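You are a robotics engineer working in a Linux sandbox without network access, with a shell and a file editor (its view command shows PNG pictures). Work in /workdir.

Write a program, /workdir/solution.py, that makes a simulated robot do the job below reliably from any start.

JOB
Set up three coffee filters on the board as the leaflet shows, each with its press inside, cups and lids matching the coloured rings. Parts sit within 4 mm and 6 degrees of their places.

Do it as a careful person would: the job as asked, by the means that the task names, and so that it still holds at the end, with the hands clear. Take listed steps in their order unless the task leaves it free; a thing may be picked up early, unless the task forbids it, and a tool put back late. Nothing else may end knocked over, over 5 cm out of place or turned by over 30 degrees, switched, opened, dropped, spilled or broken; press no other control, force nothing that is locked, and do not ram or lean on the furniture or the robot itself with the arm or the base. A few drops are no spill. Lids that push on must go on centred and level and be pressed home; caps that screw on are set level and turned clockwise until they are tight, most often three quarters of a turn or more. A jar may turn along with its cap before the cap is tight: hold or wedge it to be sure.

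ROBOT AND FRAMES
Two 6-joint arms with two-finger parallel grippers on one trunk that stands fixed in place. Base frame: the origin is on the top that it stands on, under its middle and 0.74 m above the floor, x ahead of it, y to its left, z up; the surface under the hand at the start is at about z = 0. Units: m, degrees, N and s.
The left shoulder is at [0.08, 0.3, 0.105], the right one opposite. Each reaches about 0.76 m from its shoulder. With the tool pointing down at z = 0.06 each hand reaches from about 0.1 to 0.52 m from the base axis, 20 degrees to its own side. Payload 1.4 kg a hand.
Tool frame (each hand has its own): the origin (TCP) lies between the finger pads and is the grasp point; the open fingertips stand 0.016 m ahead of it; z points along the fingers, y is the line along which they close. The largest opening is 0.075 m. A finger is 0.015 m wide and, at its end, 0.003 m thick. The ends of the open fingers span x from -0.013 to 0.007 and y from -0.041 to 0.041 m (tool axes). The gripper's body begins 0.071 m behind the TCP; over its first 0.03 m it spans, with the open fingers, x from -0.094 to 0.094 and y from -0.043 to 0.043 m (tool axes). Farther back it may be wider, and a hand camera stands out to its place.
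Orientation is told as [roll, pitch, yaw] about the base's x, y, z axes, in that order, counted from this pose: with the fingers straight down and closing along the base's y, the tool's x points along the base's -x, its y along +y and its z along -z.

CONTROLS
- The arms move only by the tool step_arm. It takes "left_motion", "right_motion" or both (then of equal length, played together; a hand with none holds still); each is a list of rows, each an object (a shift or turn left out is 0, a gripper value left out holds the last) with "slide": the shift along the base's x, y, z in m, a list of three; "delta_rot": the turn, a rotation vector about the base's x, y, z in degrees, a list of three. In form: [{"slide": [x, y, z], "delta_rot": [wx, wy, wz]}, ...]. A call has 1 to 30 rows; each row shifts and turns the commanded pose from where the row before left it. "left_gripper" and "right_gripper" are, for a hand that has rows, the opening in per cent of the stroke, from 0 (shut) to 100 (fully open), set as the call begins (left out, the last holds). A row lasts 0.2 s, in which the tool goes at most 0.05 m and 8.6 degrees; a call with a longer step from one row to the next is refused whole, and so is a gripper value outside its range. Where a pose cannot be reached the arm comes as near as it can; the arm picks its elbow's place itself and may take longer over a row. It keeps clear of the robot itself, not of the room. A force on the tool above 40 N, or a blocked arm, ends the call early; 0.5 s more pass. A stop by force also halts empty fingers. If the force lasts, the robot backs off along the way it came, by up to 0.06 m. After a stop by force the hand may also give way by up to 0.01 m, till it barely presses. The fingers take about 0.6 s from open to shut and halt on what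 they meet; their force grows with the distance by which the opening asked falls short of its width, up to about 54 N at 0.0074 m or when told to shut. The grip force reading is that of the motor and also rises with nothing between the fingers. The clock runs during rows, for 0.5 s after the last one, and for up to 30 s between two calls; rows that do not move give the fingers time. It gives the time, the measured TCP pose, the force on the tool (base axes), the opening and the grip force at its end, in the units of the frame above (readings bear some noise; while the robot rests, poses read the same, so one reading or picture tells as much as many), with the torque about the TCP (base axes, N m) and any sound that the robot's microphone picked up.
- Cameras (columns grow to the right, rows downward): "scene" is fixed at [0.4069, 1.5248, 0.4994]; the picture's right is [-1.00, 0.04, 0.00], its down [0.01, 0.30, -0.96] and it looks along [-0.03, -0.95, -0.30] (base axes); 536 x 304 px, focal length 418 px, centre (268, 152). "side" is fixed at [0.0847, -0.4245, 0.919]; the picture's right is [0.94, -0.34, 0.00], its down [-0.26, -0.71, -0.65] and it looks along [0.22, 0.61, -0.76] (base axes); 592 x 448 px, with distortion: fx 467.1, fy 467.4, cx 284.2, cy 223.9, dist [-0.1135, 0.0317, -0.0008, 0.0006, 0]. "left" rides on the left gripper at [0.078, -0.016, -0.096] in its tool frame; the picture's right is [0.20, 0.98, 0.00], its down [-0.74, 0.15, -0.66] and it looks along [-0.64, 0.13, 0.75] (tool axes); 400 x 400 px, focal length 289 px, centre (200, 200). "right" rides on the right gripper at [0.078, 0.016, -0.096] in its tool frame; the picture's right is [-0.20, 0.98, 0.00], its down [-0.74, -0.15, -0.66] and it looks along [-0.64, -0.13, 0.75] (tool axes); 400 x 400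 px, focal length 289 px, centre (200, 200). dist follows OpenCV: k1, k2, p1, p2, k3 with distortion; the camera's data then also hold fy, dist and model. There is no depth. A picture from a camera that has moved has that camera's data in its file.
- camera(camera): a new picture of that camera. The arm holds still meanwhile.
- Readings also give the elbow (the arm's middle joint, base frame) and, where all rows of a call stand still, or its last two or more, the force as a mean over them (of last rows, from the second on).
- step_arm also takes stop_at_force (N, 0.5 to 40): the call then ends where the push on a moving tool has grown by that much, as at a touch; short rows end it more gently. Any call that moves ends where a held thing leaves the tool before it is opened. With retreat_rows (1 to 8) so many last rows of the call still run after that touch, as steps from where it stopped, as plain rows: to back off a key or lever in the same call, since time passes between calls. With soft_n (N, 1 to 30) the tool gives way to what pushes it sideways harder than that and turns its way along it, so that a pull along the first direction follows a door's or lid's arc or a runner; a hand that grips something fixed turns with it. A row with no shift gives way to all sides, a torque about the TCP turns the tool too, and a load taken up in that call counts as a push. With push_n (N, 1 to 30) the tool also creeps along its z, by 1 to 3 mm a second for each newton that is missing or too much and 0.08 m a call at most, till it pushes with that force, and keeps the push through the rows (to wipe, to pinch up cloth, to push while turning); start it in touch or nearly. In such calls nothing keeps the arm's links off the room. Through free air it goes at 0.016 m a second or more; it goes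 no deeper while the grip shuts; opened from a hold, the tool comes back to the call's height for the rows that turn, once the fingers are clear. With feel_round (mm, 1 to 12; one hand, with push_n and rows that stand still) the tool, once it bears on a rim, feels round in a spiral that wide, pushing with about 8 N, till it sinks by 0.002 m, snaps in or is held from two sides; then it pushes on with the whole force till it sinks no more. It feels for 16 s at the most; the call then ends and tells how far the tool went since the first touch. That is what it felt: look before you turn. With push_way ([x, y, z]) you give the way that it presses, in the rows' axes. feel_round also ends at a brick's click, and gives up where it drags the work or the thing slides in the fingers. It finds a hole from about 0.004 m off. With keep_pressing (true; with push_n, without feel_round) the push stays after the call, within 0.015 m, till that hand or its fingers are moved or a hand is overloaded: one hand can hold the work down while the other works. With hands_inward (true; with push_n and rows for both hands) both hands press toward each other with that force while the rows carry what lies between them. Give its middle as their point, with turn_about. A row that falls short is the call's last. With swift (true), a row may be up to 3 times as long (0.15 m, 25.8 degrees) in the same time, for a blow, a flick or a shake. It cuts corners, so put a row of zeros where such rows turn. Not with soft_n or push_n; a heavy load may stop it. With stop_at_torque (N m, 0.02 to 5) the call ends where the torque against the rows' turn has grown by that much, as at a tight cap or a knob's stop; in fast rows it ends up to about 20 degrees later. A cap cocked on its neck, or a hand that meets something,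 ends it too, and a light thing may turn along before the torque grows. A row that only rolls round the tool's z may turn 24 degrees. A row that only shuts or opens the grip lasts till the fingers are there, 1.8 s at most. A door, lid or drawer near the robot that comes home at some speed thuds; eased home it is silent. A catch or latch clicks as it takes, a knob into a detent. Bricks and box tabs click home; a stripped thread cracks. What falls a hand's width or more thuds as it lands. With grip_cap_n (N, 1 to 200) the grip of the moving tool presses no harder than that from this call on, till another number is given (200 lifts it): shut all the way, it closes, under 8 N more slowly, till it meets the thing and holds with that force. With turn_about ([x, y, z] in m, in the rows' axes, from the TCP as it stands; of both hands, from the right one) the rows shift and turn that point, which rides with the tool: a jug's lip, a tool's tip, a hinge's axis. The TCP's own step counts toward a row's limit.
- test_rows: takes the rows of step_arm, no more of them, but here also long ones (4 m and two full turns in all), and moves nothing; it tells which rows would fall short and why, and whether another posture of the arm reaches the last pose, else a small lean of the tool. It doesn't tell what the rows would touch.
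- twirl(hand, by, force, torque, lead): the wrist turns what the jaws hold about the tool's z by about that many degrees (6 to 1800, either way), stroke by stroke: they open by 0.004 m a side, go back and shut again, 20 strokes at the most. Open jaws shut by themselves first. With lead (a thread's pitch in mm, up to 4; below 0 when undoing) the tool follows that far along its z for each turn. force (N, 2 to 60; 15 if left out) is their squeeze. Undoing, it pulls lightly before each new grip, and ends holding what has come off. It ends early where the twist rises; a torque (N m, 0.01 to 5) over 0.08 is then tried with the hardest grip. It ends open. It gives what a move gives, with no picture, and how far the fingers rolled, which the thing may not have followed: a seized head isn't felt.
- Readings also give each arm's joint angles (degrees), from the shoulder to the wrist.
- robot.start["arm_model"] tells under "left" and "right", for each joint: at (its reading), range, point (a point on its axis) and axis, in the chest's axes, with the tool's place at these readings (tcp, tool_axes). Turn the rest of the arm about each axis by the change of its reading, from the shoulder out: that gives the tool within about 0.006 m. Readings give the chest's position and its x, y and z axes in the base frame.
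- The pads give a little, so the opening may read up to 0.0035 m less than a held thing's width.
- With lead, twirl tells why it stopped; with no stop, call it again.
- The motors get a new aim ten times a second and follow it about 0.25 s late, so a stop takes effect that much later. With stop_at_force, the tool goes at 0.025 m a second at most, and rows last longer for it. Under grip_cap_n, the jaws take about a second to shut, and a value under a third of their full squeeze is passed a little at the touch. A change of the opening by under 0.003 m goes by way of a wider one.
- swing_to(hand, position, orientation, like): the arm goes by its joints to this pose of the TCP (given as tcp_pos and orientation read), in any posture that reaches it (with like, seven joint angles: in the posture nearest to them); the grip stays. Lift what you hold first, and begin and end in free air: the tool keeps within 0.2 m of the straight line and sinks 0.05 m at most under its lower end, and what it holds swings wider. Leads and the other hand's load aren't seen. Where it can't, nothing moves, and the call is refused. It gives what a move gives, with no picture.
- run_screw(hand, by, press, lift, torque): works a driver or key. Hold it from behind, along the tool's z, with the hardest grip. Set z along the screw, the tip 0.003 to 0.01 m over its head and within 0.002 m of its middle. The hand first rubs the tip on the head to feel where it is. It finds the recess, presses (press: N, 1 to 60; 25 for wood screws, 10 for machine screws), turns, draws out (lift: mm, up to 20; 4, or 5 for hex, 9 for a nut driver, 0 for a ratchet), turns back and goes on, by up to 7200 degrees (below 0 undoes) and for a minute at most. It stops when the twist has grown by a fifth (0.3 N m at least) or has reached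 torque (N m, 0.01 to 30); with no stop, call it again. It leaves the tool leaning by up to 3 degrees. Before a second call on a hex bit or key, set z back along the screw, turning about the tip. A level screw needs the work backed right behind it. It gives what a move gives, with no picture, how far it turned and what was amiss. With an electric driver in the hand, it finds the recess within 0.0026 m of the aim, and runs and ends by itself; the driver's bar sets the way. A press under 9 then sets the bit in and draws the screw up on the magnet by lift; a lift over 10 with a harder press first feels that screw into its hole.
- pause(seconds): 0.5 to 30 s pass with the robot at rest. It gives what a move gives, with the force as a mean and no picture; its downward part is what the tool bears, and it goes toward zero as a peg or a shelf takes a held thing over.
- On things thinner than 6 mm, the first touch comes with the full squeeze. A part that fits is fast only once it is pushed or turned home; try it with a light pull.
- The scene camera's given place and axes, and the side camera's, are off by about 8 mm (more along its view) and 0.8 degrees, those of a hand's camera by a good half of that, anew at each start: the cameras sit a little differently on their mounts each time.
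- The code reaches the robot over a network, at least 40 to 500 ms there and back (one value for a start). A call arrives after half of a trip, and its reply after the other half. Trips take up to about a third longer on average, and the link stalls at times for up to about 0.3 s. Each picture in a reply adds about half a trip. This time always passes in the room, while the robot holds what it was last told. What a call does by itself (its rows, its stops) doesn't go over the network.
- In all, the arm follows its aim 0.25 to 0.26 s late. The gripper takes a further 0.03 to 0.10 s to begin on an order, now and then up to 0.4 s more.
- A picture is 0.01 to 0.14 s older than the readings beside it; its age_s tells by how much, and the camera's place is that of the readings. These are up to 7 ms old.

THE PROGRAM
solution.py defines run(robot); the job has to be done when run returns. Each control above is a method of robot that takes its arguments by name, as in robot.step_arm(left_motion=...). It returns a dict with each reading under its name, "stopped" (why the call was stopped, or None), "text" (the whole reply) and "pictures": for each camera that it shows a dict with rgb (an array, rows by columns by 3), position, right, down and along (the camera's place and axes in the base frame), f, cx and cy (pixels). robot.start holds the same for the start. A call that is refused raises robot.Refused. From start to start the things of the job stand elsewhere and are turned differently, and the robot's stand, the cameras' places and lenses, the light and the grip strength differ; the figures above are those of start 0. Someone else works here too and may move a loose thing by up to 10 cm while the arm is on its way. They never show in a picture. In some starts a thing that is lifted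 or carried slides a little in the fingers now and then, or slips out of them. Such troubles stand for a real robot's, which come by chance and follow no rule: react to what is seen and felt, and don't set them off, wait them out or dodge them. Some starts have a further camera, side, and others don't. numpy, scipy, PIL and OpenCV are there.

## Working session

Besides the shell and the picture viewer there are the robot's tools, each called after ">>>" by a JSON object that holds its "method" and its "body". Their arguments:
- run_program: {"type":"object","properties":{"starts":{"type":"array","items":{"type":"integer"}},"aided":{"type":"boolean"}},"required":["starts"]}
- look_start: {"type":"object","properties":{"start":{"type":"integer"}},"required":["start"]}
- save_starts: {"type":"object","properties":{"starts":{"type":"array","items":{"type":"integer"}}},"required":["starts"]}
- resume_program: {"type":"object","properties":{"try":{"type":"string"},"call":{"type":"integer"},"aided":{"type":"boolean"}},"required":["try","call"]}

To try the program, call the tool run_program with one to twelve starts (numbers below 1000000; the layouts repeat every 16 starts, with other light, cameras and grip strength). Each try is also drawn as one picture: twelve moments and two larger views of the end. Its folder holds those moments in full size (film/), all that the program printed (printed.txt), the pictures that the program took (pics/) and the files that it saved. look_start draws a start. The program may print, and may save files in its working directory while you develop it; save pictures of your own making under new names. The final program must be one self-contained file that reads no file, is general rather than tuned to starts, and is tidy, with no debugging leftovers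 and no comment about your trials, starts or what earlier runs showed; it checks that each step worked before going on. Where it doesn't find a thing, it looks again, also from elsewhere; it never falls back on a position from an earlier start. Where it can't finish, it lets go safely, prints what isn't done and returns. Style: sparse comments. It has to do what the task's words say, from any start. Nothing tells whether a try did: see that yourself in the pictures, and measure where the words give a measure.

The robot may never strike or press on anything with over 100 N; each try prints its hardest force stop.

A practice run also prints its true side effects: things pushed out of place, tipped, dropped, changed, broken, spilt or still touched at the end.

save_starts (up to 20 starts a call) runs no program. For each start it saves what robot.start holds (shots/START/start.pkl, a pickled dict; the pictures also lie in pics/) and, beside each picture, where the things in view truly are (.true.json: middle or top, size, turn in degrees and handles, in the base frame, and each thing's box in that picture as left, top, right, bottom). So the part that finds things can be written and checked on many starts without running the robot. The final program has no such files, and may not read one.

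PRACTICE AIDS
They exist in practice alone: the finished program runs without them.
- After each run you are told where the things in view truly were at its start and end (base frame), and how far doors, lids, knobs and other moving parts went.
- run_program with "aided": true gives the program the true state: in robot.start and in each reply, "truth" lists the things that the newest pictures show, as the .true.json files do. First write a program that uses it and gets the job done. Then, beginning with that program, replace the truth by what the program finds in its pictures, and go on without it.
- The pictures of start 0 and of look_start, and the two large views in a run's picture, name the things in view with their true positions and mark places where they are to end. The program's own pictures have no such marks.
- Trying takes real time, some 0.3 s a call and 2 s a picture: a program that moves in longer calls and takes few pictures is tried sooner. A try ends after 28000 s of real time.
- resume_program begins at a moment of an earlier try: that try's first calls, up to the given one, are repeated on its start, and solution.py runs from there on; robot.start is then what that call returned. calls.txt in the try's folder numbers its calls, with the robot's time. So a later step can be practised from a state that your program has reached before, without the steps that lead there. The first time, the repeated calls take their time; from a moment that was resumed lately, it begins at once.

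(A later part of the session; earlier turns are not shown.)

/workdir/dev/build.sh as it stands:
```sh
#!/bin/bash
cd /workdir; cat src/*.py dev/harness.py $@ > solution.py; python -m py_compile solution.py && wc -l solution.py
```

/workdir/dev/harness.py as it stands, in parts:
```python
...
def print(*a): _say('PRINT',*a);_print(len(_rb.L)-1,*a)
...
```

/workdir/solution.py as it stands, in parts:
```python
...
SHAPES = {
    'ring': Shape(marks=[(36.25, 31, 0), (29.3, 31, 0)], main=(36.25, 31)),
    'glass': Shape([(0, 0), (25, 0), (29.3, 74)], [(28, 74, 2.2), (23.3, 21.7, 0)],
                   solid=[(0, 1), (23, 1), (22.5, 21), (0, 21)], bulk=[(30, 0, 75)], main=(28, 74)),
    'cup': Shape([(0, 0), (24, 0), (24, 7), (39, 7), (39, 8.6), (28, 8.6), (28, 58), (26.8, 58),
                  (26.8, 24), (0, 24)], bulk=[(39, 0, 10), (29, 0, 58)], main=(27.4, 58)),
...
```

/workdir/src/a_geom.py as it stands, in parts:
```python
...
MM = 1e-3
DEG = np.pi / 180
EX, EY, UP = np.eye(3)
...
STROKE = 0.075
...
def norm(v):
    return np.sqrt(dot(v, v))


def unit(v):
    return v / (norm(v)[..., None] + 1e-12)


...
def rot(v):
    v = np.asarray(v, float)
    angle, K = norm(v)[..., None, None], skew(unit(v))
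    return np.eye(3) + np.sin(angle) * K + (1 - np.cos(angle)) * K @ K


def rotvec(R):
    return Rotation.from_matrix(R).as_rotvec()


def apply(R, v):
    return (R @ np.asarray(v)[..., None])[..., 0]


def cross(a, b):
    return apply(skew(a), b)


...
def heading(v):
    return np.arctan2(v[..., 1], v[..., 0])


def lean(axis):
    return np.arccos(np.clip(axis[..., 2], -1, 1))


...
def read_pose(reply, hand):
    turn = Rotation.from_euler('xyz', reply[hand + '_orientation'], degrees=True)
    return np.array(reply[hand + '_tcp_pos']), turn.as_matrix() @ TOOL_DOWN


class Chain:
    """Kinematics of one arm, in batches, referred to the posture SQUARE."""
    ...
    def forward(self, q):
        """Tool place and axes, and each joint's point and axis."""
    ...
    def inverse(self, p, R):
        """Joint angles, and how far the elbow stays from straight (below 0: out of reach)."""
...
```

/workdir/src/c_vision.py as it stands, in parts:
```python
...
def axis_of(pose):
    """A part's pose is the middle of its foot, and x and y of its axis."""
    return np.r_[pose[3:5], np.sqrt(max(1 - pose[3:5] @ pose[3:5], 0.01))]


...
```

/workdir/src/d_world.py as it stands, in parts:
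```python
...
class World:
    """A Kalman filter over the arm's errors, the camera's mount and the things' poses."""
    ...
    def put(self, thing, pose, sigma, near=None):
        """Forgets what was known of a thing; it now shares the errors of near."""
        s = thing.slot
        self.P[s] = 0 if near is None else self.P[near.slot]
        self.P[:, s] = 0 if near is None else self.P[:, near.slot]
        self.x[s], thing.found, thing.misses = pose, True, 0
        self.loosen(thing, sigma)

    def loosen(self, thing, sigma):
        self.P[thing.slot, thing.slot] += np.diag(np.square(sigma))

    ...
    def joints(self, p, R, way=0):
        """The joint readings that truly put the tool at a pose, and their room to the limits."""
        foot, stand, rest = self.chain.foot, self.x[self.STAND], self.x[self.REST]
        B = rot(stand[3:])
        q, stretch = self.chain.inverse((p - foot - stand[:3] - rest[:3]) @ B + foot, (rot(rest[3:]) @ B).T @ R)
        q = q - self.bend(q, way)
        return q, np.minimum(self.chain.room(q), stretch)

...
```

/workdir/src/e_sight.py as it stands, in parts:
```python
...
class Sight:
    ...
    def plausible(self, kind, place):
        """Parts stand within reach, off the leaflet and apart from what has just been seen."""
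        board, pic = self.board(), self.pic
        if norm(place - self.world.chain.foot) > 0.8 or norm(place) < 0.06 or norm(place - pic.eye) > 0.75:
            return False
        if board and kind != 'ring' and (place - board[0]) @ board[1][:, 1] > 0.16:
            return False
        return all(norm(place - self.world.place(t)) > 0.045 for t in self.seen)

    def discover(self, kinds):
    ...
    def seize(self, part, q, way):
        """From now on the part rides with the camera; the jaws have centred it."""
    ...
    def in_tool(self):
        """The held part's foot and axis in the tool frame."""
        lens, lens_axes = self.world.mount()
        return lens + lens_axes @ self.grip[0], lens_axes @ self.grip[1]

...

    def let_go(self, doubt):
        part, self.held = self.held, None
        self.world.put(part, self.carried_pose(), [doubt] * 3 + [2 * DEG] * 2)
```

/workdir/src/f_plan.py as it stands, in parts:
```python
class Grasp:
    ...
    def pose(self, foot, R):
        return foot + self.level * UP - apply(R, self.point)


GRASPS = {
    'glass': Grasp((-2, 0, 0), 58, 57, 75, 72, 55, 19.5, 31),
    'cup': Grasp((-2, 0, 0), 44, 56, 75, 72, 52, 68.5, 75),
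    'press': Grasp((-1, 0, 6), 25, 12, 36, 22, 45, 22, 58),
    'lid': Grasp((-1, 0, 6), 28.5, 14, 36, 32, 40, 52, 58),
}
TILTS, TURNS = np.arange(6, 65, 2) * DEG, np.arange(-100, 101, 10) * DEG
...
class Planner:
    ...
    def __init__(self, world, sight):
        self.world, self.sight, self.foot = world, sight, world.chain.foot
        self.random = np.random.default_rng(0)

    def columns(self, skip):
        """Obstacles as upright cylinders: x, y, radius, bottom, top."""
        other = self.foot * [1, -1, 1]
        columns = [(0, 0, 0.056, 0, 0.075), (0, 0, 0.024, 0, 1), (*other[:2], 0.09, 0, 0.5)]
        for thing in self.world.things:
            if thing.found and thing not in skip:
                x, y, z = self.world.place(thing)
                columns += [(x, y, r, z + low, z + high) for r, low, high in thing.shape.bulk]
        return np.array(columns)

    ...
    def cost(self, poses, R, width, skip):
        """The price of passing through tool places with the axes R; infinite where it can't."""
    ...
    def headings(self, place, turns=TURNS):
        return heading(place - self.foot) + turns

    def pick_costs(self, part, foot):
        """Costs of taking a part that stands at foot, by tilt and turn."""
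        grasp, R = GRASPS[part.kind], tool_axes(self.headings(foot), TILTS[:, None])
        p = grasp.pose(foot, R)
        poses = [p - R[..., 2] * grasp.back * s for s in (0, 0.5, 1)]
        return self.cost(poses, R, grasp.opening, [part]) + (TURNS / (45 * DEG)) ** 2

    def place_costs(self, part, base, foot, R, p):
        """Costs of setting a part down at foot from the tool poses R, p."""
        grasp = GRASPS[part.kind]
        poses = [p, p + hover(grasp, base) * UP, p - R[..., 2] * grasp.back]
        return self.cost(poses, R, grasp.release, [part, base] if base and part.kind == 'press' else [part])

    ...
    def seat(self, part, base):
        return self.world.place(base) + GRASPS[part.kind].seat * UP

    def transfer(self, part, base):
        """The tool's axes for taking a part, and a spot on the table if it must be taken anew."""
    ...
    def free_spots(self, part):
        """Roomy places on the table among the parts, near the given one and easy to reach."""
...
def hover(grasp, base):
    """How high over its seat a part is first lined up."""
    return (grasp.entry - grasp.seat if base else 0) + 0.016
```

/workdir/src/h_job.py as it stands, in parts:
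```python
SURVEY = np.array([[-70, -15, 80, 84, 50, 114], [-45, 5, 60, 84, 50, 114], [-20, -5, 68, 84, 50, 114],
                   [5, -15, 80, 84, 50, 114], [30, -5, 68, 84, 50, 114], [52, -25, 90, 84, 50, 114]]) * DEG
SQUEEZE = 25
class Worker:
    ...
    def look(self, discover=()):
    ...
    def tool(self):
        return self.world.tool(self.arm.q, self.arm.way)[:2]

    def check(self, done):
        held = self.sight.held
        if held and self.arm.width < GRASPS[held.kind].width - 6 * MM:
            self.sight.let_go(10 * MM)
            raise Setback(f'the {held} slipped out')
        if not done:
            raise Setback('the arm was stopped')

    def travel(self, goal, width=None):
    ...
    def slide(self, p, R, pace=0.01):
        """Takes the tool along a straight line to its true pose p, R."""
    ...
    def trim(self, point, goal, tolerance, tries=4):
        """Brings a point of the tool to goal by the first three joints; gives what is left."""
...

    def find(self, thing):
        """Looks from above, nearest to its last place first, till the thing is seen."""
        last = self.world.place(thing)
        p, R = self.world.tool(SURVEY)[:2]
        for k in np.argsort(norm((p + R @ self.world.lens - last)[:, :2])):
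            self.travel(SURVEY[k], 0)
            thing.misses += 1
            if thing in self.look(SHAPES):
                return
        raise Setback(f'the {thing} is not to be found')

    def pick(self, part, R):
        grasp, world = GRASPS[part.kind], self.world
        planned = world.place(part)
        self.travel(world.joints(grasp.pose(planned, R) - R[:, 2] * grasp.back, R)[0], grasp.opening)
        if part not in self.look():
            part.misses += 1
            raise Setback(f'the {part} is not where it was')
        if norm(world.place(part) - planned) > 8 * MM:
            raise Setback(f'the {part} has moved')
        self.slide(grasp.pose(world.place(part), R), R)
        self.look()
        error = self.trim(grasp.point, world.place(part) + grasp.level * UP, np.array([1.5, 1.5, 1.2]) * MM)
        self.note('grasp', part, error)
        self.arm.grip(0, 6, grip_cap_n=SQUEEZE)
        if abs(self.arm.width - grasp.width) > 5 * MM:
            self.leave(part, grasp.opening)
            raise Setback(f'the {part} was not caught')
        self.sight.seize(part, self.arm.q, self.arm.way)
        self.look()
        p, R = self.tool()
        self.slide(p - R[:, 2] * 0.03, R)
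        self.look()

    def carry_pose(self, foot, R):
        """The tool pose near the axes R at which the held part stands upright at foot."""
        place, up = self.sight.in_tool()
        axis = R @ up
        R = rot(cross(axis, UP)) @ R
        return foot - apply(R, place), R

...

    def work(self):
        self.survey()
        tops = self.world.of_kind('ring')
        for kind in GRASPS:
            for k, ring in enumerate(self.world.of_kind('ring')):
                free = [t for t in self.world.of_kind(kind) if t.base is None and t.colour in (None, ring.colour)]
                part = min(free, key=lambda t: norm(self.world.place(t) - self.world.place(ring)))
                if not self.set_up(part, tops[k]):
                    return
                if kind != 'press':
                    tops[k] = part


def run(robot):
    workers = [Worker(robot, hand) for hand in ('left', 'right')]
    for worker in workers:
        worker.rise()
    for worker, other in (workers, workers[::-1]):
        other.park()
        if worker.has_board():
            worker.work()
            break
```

```bash
cd /workdir; cat > src/g_arm.py <<'EOF'

class Setback(Exception):
    """A step didn't work; the part in question is tried again from the beginning."""


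class Arm:
    """Moves one arm. A joint only turns once its aim leads it by more than its friction band."""

    def __init__(self, robot, hand):
        self.robot, self.hand = robot, hand
        self.chain = Chain(robot.start, hand)
        self.aim_pose = read_pose(robot.start, hand)
        self.aim = self.q = self.chain.inverse(*self.aim_pose)[0]
        self.way = np.zeros(6)
        self.usual = np.array([[-0.3, -0.45, -0.5, -0.55, -0.35, -0.35], [0.25, 0.35, 0.35, 0.3, 0.2, 0.25]]) * DEG
        self.band = self.usual.copy()
        self.width = robot.start[hand + '_gripper_width']

    def rows(self, postures):
        rows, (p, R) = [], self.aim_pose
        for next_p, next_R in zip(*self.chain.forward(np.array(postures))[:2]):
            rows.append({'slide': (next_p - p).tolist(), 'delta_rot': (rotvec(next_R @ R.T) / DEG).tolist()})
            p, R = next_p, next_R
        return rows

    def allows(self, postures):
        reply = self.robot.test_rows(**{self.hand + '_motion': self.rows(postures)})
        return 'fall short' not in reply['text']

    def play(self, postures, width=None, **options):
        """Runs one row for each posture; tells whether all of them ran."""
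        if width is not None:
            options[self.hand + '_gripper'] = float(np.clip(100 * width / STROKE, 0, 100))
        for i in range(0, len(postures), 30):
            part, before = postures[i:i + 30], self.q
            reply = self.robot.step_arm(**{self.hand + '_motion': self.rows(part)}, **options)
            self.q = self.chain.inverse(*read_pose(reply, self.hand))[0]
            self.width = reply[self.hand + '_gripper_width']
            self.way = np.clip(self.way + (self.q - before) / (0.12 * DEG), -1, 1)
            if reply['stopped'] or 'out of reach' in reply['text']:
                self.aim, self.aim_pose = self.q, self.chain.forward(self.q)[:2]
                return False
            self.aim, self.aim_pose = part[-1], self.chain.forward(part[-1])[:2]
        return True

    def paced(self, way, pace):
        """A posture for each row along the way, starting and ending gently."""
        nodes = np.array([self.q, *way])
        s = np.linspace(0, len(way), 20 * len(way) + 1)
        q = np.stack([np.interp(s, np.arange(len(nodes)), column) for column in nodes.T], 1)
        p, R = self.chain.forward(q)[:2]
        turn = norm(rotvec(R[1:] @ R[:-1].transpose(0, 2, 1)))
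        along = np.r_[0, np.cumsum(np.maximum(norm(np.diff(p, axis=0)), 0.28 * turn) + 1e-9)]
        n = int(np.ceil(along[-1] / pace))
        speed = np.minimum(3, np.minimum(np.arange(n + 4), np.arange(n + 4)[::-1]) + 1) if n > 1 else np.ones(1)
        return np.stack([np.interp(np.cumsum(speed) / speed.sum() * along[-1], along, column) for column in q.T], 1)

    def follow(self, way, pace=0.03, width=None, **options):
        """Goes through postures by the joints; tells whether it got to the end."""
        start = at = turned = self.q
        aims, direction, band = [], np.zeros(6), self.band
        for q in self.paced(way, pace):
            goes = abs(q - at) > 0.04 * DEG
            turned = np.where(goes & (np.sign(q - at) != direction), at, turned)
            direction, at = np.where(goes, np.sign(q - at), direction), np.where(goes, q, at)
            aims.append(at + np.select([direction < 0, direction > 0], band, band.mean(0)))
        aims = np.clip(aims, *(self.chain.limits + [0.3 * DEG, -0.3 * DEG]).T)
        if not self.play([*aims, aims[-1]], width, **options):
            return False
        side, far = direction == np.array([[-1], [1]]), abs(at - turned) > 1.5 * DEG
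        lead = self.aim - self.q
        self.usual += 0.15 * (side & far) * np.clip(lead - self.usual, -DEG, DEG)
        change = (side * (lead - band)).sum(0) * np.where(abs(self.q - start) < 0.05 * DEG, 1, 0.7)
        self.band = np.clip(band + np.where(side, change, change * np.where(far, 0.5, 0.2)), self.usual - 0.6 * DEG, self.usual + 0.6 * DEG)
        self.way = np.where(far, direction, self.way)
        return True

    def grip(self, width, rows=4, **options):
        return self.play([self.aim] * rows, width, **options)

EOF
python - <<'EOF'
s=open('/workdir/src/f_plan.py').read()
s=s.replace("""        return foot + self.level * UP - apply(R, self.point)
""","""        return foot + self.level * UP - apply(R, self.point)

    def away(self, R):
        \"\"\"The shift back along the fingers that takes them clear of the part.\"\"\"
        return R[..., 2] / np.minimum(R[..., 2:, 2], -0.55) * self.back
""")
s=s.replace("poses = [p - R[..., 2] * grasp.back * s for s in (0, 0.5, 1)]","poses = [p + grasp.away(R) * s for s in (0, 0.5, 1)]")
s=s.replace("p - R[..., 2] * grasp.back]","p + grasp.away(R)]")
s=s.replace("72, 55, 19.5","72, 50, 19.5").replace("72, 52, 68.5","72, 48, 68.5").replace("22, 45, 22","22, 42, 22").replace("32, 40, 52","32, 36, 52")
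s=s.replace("(0, 0, 0.024, 0, 1), (*other[:2], 0.09, 0, 0.5)]","(0, 0, 0.024, 0, 0.12), (-0.03, 0, 0.03, 0, 1),\n                   (*other[:2], 0.09, 0, 0.5), *self.caution]")
s=s.replace("        self.random = np.random.default_rng(0)\n","        self.random, self.caution = np.random.default_rng(0), []\n")
s=s.replace("""        return self.world.place(base) + GRASPS[part.kind].seat * UP
""","""        \"\"\"Where a part's foot belongs: on its base, and as near the ring's middle as that allows.\"\"\"
        ring = base
        while ring.base:
            ring = ring.base
        below = self.world.place(base)
        inward = np.clip((self.world.place(ring) - below) * [0.5, 0.5, 0], -0.7 * MM, 0.7 * MM)
        return below + inward + GRASPS[part.kind].seat * UP
""")
s=s.replace("        return self.cost(poses, R, grasp.opening, [part]) +","        return self.cost(poses, R, grasp.opening, [part, part.base] if part.base else [part]) +")
open('/workdir/src/f_plan.py','w').write(s)

s=open('/workdir/src/e_sight.py').read()
s=s.replace("""        return all(norm(place - self.world.place(t)) > 0.045 for t in self.seen)
""","""        return all(norm((place - self.world.place(t))[:2]) > (0.045 if t in self.seen else 0.025)
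                   for t in self.world.things if t.found and not t.misses)
""")
s=s.replace("off the leaflet and apart from what has just been seen","off the leaflet and apart from what is known")
open('/workdir/src/e_sight.py','w').write(s)

s=open('/workdir/src/h_job.py').read()
a=s.index("    def find(self")
s=s[:a]+'''    def find(self, thing):
        """Looks from above, nearest to its last place first, till the thing is seen."""
        last = self.world.place(thing)
        p, R = self.world.tool(SURVEY)[:2]
        for k in np.argsort(norm((p + R @ self.world.lens - last)[:, :2])):
            self.travel(SURVEY[k], 0)
            thing.misses += 1
            if thing in self.look(SHAPES):
                return
        raise Setback(f'the {thing} is not to be found')

    def pick(self, part, R):
        grasp, world = GRASPS[part.kind], self.world
        planned = world.place(part)
        self.planner.caution = [(*planned[:2], 0.14, 0, part.shape.height)]
        try:
            self.travel(world.joints(grasp.pose(planned, R) + grasp.away(R), R)[0], grasp.opening)
        finally:
            self.planner.caution = []
        if part not in self.look():
            part.misses += 1
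            raise Setback(f'the {part} is not where it was')
        if norm(world.place(part) - planned) > 8 * MM:
            raise Setback(f'the {part} has moved')
        self.slide(grasp.pose(world.place(part), R), R)
        self.look()
        error = self.trim(grasp.point, world.place(part) + grasp.level * UP, np.array([1.5, 1.5, 1.2]) * MM)
        self.note('grasp', part, error)
        if part.misses or norm(error) > 5 * MM:
            self.leave(part, grasp.opening)
            raise Setback(f'the fingers did not get round the {part}')
        self.arm.grip(0, 6, grip_cap_n=SQUEEZE)
        if abs(self.arm.width - grasp.width) > 5 * MM:
            self.leave(part, grasp.opening)
            raise Setback(f'the {part} was not caught')
        base = part.base
        self.sight.seize(part, self.arm.q, self.arm.way)
        self.look()
        p, R = self.tool()
        self.slide(p + (hover(grasp, base) * UP if base else 0.6 * grasp.away(R)), R)
        self.look()

    def carry_pose(self, foot, R):
        """The tool pose near the axes R at which the held part stands upright at foot."""
        place, up = self.sight.in_tool()
        axis = R @ up
        R = rot(unit(cross(axis, UP)) * lean(axis)[..., None]) @ R
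        return foot - apply(R, place), R

    def line_up(self, goal, R):
        """Holds the part upright at goal(), by pictures that show both it and its place."""
        part = self.sight.held
        self.slide(*self.carry_pose(goal(), R))
        for _ in range(5):
            seen, before = self.look(), self.arm.q
            if lean(axis_of(self.world.pose(part))) > 2.5 * DEG:
                self.slide(*self.carry_pose(goal(), self.tool()[1]))
            error = self.trim(self.sight.in_tool()[0], goal(), np.array([0.8, 0.8, 2]) * MM)
            self.note('hover', part, error, part in seen)
            if self.arm.q is before:
                break

    def lower(self, seat):
        """Sets the held part on its seat; tells whether it got there."""
        part, R = self.sight.held, self.tool()[1]
        self.slide(seat() - R @ self.sight.in_tool()[0], R, 0.006)
        for _ in range(2):
            before = self.arm.q
            self.trim(self.sight.in_tool()[0], seat() - 0.3 * MM * UP, np.array([1.5, 1.5, 1.2]) * MM, 2)
            if self.arm.q is not before or not _:
                self.look()
            error = self.world.place(part) - seat()
            self.note('down', part, error, part in self.sight.seen)
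            if norm(error[:2]) < 2.2 * MM and error[2] < 1.5 * MM:
                return True
        return norm(error[:2]) < 2.5 * MM and error[2] < 3 * MM

    def place(self, part, base, spot):
        grasp, world, planner = GRASPS[part.kind], self.world, self.planner

        def seat():
            return planner.seat(part, base) if base else spot

        R, high = self.tool()[1], hover(grasp, base) * UP
        turns = planner.headings(seat()) - heading(cross(R[:, 1], UP))
        p, R = self.carry_pose(seat(), rot(turns[:, None] * UP) @ R)
        costs = planner.place_costs(part, base, seat(), R, p) + (TURNS / (45 * DEG)) ** 2
        if not np.isfinite(costs.min()):
            raise Setback(f'no posture to set the {part} down')
        p, R = p[np.argmin(costs)], R[np.argmin(costs)]
        self.travel(world.joints(p + high, R)[0])
        for _ in range(3):
            self.look()
            if base and base.misses:
                raise Setback(f'the {base} is not where it was')
            self.line_up(lambda: seat() + high - 0.011 * UP, R)
            if self.lower(seat):
                break
            self.slide(*self.carry_pose(seat() + high, R))
        else:
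            raise Setback(f'the {part} does not go into its place')
        self.arm.grip(grasp.release)
        self.sight.let_go(np.r_[world.place(part)[:2], seat()[2], 0, 0], 1.2 * MM, base)
        self.leave(part, grasp.release)
        self.note('left', part, world.place(part) - seat(), part in self.sight.seen, round(lean(axis_of(world.pose(part))) / DEG, 1))

    def leave(self, part, width):
        self.arm.grip(width, 1)
        p, R = self.tool()
        self.slide(p + GRASPS[part.kind].away(R), R, 0.012)
        self.look()

    def note(self, *what):
        pass

    def set_up(self, part, base):
        for _ in range(8):
            try:
                if self.sight.held:
                    self.place(part, None, self.planner.free_spots(part)[0])
                for thing in self.world.things:
                    if thing.base is None and (not thing.found or thing.misses > (thing is not part)):
                        self.find(thing)
                R, spot = self.planner.transfer(part, base)
                if R is None:
                    raise Setback(f'the {part} is out of reach')
                self.pick(part, R)
                self.place(part, base if spot is None else None, spot)
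                if part.base:
                    return True
            except Setback as trouble:
                print(trouble)
        return False

'''+s[s.index("    def work(self"):]
s=s.replace("            self.sight.let_go(10 * MM)\n","            self.sight.let_go(self.world.pose(held) * [1, 1, 0, 0, 0], 10 * MM, None)\n            held.misses = 1\n")
s=s.replace("            worker.work()\n","            worker.work()\n            worker.travel(SURVEY[2], 0)\n            worker.look()\n")
open('/workdir/src/h_job.py','w').write(s)
s=open('/workdir/src/e_sight.py').read()
a=s.index("    def let_go(")
s=s[:a]+'''    def let_go(self, pose, doubt, base):
        part, self.held = self.held, None
        self.world.put(part, pose, [doubt, doubt] + ([1.2 * MM, 1.5 * DEG, 1.5 * DEG] if base else [*World.STANDING[2:]]))
        part.base = base
        while base and base.base:
            self.world.loosen(base, [0.5 * MM, 0.5 * MM, 0, 0, 0])
            base = base.base

'''
open('/workdir/src/e_sight.py','w').write(s)
EOF
dev/build.sh
```

```text
1415 solution.py
```

>>> {"method": "run_program", "body": {"starts": [2,3,4,5,6,7], "aided": true}}

```text
start 2: the program ran to its end; ended at 337 s after 113 calls; force stops 0; side effects: none; picture: runs/008_start2/film.png
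truly, at the start (base frame, m): milk glass middle [0.345, 0.504, 0.038], turned -164.0 degrees; red filter cup middle [0.073, 0.067, 0.029], turned -137.0 degrees; filter press middle [0.305, 0.351, 0.014], turned -143.0 degrees; red filter lid middle [0.181, 0.229, 0.014], turned -121.0 degrees; milk glass middle [0.256, 0.006, 0.038], turned -138.0 degrees; gold filter cup middle [0.542, 0.495, 0.029], turned -117.0 degrees; filter press middle [0.288, 0.27, 0.014], turned -137.0 degrees; gold filter lid middle [0.106, 0.175, 0.014], turned -140.0 degrees; milk glass middle [0.556, 0.359, 0.038], turned -142.0 degrees; green filter cup middle [0.143, -0.065, 0.029], turned -139.0 degrees; filter press middle [0.382, 0.378, 0.014], turned -121.0 degrees; green filter lid middle [0.441, 0.435, 0.014], turned -142.0 degrees; coffee board middle [0.385, 0.209, 0.016], turned -135.0 degrees; condensed milk tin middle [0.364, -0.421, 0.043], turned -117.0 degrees; roast coffee tin middle [0.293, -0.491, 0.043], turned -113.0 degrees; leaflet middle [0.566, -0.049, 0.133], turned -136.0 degrees
truly, at the end (base frame, m): milk glass middle [0.345, 0.504, 0.038], turned -164.0 degrees; red filter cup middle [0.073, 0.067, 0.029], turned -137.0 degrees; filter press middle [0.305, 0.351, 0.014], turned -143.0 degrees; red filter lid middle [0.181, 0.229, 0.014], turned -121.0 degrees; milk glass middle [0.256, 0.006, 0.038], turned -138.0 degrees; gold filter cup middle [0.542, 0.495, 0.029], turned -117.0 degrees; filter press middle [0.288, 0.27, 0.014], turned -137.0 degrees; gold filter lid middle [0.106, 0.175, 0.014], turned -140.0 degrees; milk glass middle [0.556, 0.359, 0.038], turned -142.0 degrees; green filter cup middle [0.143, -0.065, 0.029], turned -139.0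 degrees; filter press middle [0.382, 0.378, 0.014], turned -121.0 degrees; green filter lid middle [0.441, 0.435, 0.014], turned -142.0 degrees; roast coffee tin middle [0.293, -0.491, 0.043], turned -113.0 degrees; condensed milk tin middle [0.364, -0.421, 0.043], turned -117.0 degrees; coffee board middle [0.385, 0.209, 0.016], turned -135.0 degrees; peppercorn tin middle [0.032, -0.753, 0.043], turned -157.0 degrees
27 the glass is not to be found
39 the glass is not to be found
51 the glass is not to be found
63 the glass is not to be found
75 the glass is not to be found
87 the glass is not to be found
99 the glass is not to be found
111 the glass is not to be found

start 3: the program ran to its end; ended at 625 s after 351 calls; force stops 0; side effects: none; picture: runs/008_start3/film.png
truly, at the start (base frame, m): milk glass middle [0.481, 0.548, 0.038], turned -163.0 degrees; red filter cup middle [0.046, 0.097, 0.029], turned -129.0 degrees; filter press middle [0.329, 0.314, 0.014], turned -143.0 degrees; red filter lid middle [0.184, 0.234, 0.014], turned -158.0 degrees; milk glass middle [0.298, -0.024, 0.038], turned -132.0 degrees; gold filter cup middle [0.604, 0.509, 0.029], turned -119.0 degrees; filter press middle [0.286, 0.249, 0.014], turned -139.0 degrees; gold filter lid middle [0.142, 0.136, 0.014], turned -141.0 degrees; milk glass middle [0.556, 0.354, 0.038], turned -123.0 degrees; green filter cup middle [0.146, -0.052, 0.029], turned -141.0 degrees; filter press middle [0.29, 0.397, 0.014], turned -114.0 degrees; green filter lid middle [0.451, 0.45, 0.014], turned -142.0 degrees; coffee board middle [0.385, 0.209, 0.016], turned -135.0 degrees; condensed milk tin middle [0.364, -0.421, 0.043], turned -117.0 degrees; roast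 coffee tin middle [0.293, -0.491, 0.043], turned -113.0 degrees; leaflet middle [0.633, -0.011, 0.133], turned -137.0 degrees
truly, at the end (base frame, m): milk glass middle [0.312, 0.134, 0.057], turned 134.0 degrees; red filter cup middle [0.46, 0.283, 0.117], turned -11.0 degrees; filter press middle [0.461, 0.283, 0.124], turned -158.0 degrees; red filter lid middle [0.46, 0.283, 0.154], turned 178.0 degrees; milk glass middle [0.385, 0.208, 0.057], turned -104.0 degrees; gold filter cup middle [0.386, 0.208, 0.117], turned -156.0 degrees; filter press middle [0.387, 0.209, 0.124], turned -163.0 degrees; gold filter lid middle [0.387, 0.209, 0.154], turned -132.0 degrees; milk glass middle [0.46, 0.283, 0.057], turned -131.0 degrees; green filter cup middle [0.312, 0.135, 0.117], turned -98.0 degrees; filter press middle [0.312, 0.134, 0.124], turned -169.0 degrees; green filter lid middle [0.312, 0.134, 0.154], turned 165.0 degrees; roast coffee tin middle [0.293, -0.491, 0.043], turned -113.0 degrees; condensed milk tin middle [0.364, -0.421, 0.043], turned -117.0 degrees; coffee board middle [0.385, 0.209, 0.016], turned -135.0 degrees; peppercorn tin middle [0.032, -0.753, 0.043], turned -157.0 degrees

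start 4: the program ran to its end; ended at 241 s after 125 calls; force stops 0; side effects: none; picture: runs/008_start4/film.png
truly, at the start (base frame, m): milk glass middle [0.478, 0.529, 0.038], turned -141.0 degrees; red filter cup middle [0.052, 0.148, 0.029], turned -116.0 degrees; filter press middle [0.319, 0.335, 0.014], turned -138.0 degrees; red filter lid middle [0.206, 0.22, 0.014], turned -114.0 degrees; milk glass middle [0.226, 0.018, 0.038], turned -129.0 degrees; gold filter cup middle [0.713, 0.384, 0.029], turned -169.0 degrees; filter press middle [0.295, 0.261, 0.014], turned -130.0 degrees; gold filter lid middle [0.113, 0.111, 0.014], turned -125.0 degrees; milk glass middle [0.572, 0.232, 0.038], turned -115.0 degrees; green filter cup middle [0.295, -0.057, 0.029], turned -131.0 degrees; filter press middle [0.395, 0.372, 0.014], turned -125.0 degrees; green filter lid middle [0.345, 0.447, 0.014], turned -121.0 degrees; coffee board middle [0.385, 0.209, 0.016], turned -135.0 degrees; condensed milk tin middle [0.364, -0.421, 0.043], turned -117.0 degrees; leaflet middle [0.663, -0.006, 0.133], turned -137.0 degrees
truly, at the end (base frame, m): milk glass middle [0.31, 0.134, 0.057], turned 158.0 degrees; red filter cup middle [0.052, 0.148, 0.029], turned -116.0 degrees; filter press middle [0.319, 0.335, 0.014], turned -138.0 degrees; red filter lid middle [0.206, 0.22, 0.014], turned -114.0 degrees; milk glass middle [0.384, 0.208, 0.057], turned -82.0 degrees; gold filter cup middle [0.713, 0.384, 0.029], turned -169.0 degrees; filter press middle [0.295, 0.261, 0.014], turned -130.0 degrees; gold filter lid middle [0.113, 0.111, 0.014], turned -125.0 degrees; milk glass middle [0.46, 0.283, 0.057], turned -69.0 degrees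; green filter cup middle [0.295, -0.057, 0.029], turned -131.0 degrees; filter press middle [0.395, 0.372, 0.014], turned -125.0 degrees; green filter lid middle [0.345, 0.447, 0.014], turned -121.0 degrees; roast coffee tin middle [0.293, -0.491, 0.043], turned -113.0 degrees; condensed milk tin middle [0.364, -0.421, 0.043], turned -117.0 degrees; coffee board middle [0.385, 0.209, 0.016], turned -135.0 degrees; peppercorn tin middle [0.032, -0.753, 0.043], turned -157.0 degrees
43 the glass is not where it was
101 the arm was stopped
104 the arm was stopped
107 the arm was stopped
110 the arm was stopped
113 the arm was stopped
116 the arm was stopped
119 the arm was stopped
122 the arm was stopped

start 5: the program ran to its end; ended at 578 s after 369 calls; force stops 0; side effects: none; picture: runs/008_start5/film.png
truly, at the start (base frame, m): milk glass middle [0.088, -0.127, 0.038], turned -41.0 degrees; red filter cup middle [0.555, -0.509, 0.029], turned -13.0 degrees; filter press middle [0.286, -0.265, 0.014], turned -38.0 degrees; red filter lid middle [0.36, -0.375, 0.014], turned -27.0 degrees; milk glass middle [0.603, -0.322, 0.038], turned -66.0 degrees; gold filter cup middle [0.135, 0.044, 0.029], turned -37.0 degrees; filter press middle [0.386, -0.287, 0.014], turned -41.0 degrees; gold filter lid middle [0.474, -0.416, 0.014], turned -50.0 degrees; milk glass middle [0.292, -0.004, 0.038], turned -29.0 degrees; green filter cup middle [0.699, -0.427, 0.029], turned -34.0 degrees; filter press middle [0.224, -0.219, 0.014], turned -24.0 degrees; green filter lid middle [0.198, -0.048, 0.014], turned -48.0 degrees; leaflet middle [0.571, 0.152, 0.133], turned -58.0 degrees; coffee board middle [0.428, -0.18, 0.016], turned -45.0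 degrees
truly, at the end (base frame, m): milk glass middle [0.503, -0.254, 0.057], turned -156.0 degrees; red filter cup middle [0.354, -0.106, 0.117], turned 43.0 degrees; filter press middle [0.503, -0.254, 0.124], turned -42.0 degrees; red filter lid middle [0.355, -0.105, 0.154], turned 20.0 degrees; milk glass middle [0.428, -0.181, 0.057], turned -41.0 degrees; gold filter cup middle [0.429, -0.18, 0.117], turned -98.0 degrees; filter press middle [0.429, -0.181, 0.124], turned -56.0 degrees; gold filter lid middle [0.429, -0.18, 0.154], turned -17.0 degrees; milk glass middle [0.353, -0.106, 0.057], turned -47.0 degrees; green filter cup middle [0.503, -0.254, 0.117], turned -17.0 degrees; filter press middle [0.353, -0.106, 0.124], turned -58.0 degrees; green filter lid middle [0.504, -0.254, 0.154], turned -103.0 degrees; coffee board middle [0.428, -0.18, 0.016], turned -45.0 degrees; lamp oil bottle middle [0.074, 0.781, 0.103], turned -23.0 degrees

start 6: the program ran to its end; ended at 307 s after 118 calls; force stops 0; side effects: none; picture: runs/008_start6/film.png
truly, at the start (base frame, m): milk glass middle [0.112, -0.048, 0.038], turned -47.0 degrees; red filter cup middle [0.611, -0.51, 0.029], turned -38.0 degrees; filter press middle [0.322, -0.225, 0.014], turned -48.0 degrees; red filter lid middle [0.431, -0.361, 0.014], turned -39.0 degrees; milk glass middle [0.63, -0.3, 0.038], turned -41.0 degrees; gold filter cup middle [0.144, 0.061, 0.029], turned -26.0 degrees; filter press middle [0.362, -0.284, 0.014], turned -59.0 degrees; gold filter lid middle [0.316, -0.425, 0.014], turned -71.0 degrees; milk glass middle [0.238, -0.024, 0.038], turned -43.0 degrees; green filter cup middle [0.702, -0.442, 0.029], turned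 -20.0 degrees; filter press middle [0.256, -0.268, 0.014], turned -52.0 degrees; green filter lid middle [0.168, -0.207, 0.014], turned -14.0 degrees; coffee board middle [0.428, -0.18, 0.016], turned -45.0 degrees; leaflet middle [0.59, 0.04, 0.133], turned -27.0 degrees
truly, at the end (base frame, m): milk glass middle [0.112, -0.048, 0.038], turned -47.0 degrees; red filter cup middle [0.611, -0.51, 0.029], turned -38.0 degrees; filter press middle [0.322, -0.225, 0.014], turned -48.0 degrees; red filter lid middle [0.431, -0.361, 0.014], turned -39.0 degrees; milk glass middle [0.63, -0.3, 0.038], turned -41.0 degrees; gold filter cup middle [0.144, 0.061, 0.029], turned -26.0 degrees; filter press middle [0.362, -0.284, 0.014], turned -59.0 degrees; gold filter lid middle [0.316, -0.425, 0.014], turned -71.0 degrees; milk glass middle [0.238, -0.024, 0.038], turned -43.0 degrees; green filter cup middle [0.702, -0.442, 0.029], turned -20.0 degrees; filter press middle [0.256, -0.268, 0.014], turned -52.0 degrees; green filter lid middle [0.168, -0.207, 0.014], turned -14.0 degrees; coffee board middle [0.428, -0.18, 0.016], turned -45.0 degrees; lamp oil bottle middle [0.074, 0.781, 0.103], turned -23.0 degrees
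32 the gold lid is not to be found
44 the gold lid is not to be found
56 the gold lid is not to be found
68 the gold lid is not to be found
80 the gold lid is not to be found
92 the gold lid is not to be found
104 the gold lid is not to be found
116 the gold lid is not to be found

start 7: the program ran to its end; ended at 599 s after 296 calls; force stops 0; side effects: none; picture: runs/008_start7/film.png
truly, at the start (base frame, m): milk glass middle [0.489, 0.541, 0.038], turned -111.0 degrees; red filter cup middle [0.097, 0.062, 0.029], turned -127.0 degrees; filter press middle [0.295, 0.34, 0.014], turned -132.0 degrees; red filter lid middle [0.182, 0.234, 0.014], turned -132.0 degrees; milk glass middle [0.212, 0.045, 0.038], turned -124.0 degrees; gold filter cup middle [0.671, 0.448, 0.029], turned -100.0 degrees; filter press middle [0.243, 0.284, 0.014], turned -121.0 degrees; gold filter lid middle [0.137, 0.15, 0.014], turned -137.0 degrees; milk glass middle [0.576, 0.358, 0.038], turned -111.0 degrees; green filter cup middle [0.184, -0.097, 0.029], turned -166.0 degrees; filter press middle [0.337, 0.423, 0.014], turned -159.0 degrees; green filter lid middle [0.406, 0.495, 0.014], turned -146.0 degrees; condensed milk tin middle [0.364, -0.421, 0.043], turned -117.0 degrees; roast coffee tin middle [0.293, -0.491, 0.043], turned -113.0 degrees; leaflet middle [0.641, 0.005, 0.133], turned -137.0 degrees
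truly, at the end (base frame, m): milk glass middle [0.31, 0.135, 0.057], turned -177.0 degrees; red filter cup middle [0.46, 0.283, 0.117], turned -12.0 degrees; filter press middle [0.46, 0.283, 0.124], turned -143.0 degrees; red filter lid middle [0.46, 0.283, 0.154], turned -156.0 degrees; milk glass middle [0.385, 0.209, 0.057], turned -81.0 degrees; gold filter cup middle [0.385, 0.209, 0.117], turned -134.0 degrees; filter press middle [0.385, 0.208, 0.124], turned -171.0 degrees; gold filter lid middle [0.386, 0.209, 0.154], turned -142.0 degrees; milk glass middle [0.459, 0.283, 0.057], turned -120.0 degrees; green filter cup middle [0.311, 0.134, 0.117], turned -135.0 degrees; filter press middle [0.31, 0.134, 0.124], turned 144.0 degrees; green filter lid middle [0.311, 0.134, 0.154], turned 151.0 degrees; roast coffee tin middle [0.293, -0.491, 0.043], turned -113.0 degrees; condensed milk tin middle [0.364, -0.421, 0.043], turned -117.0 degrees; coffee board middle [0.385, 0.209, 0.016], turned -135.0 degrees; peppercorn tin middle [0.032, -0.753, 0.043], turned -157.0 degrees
```

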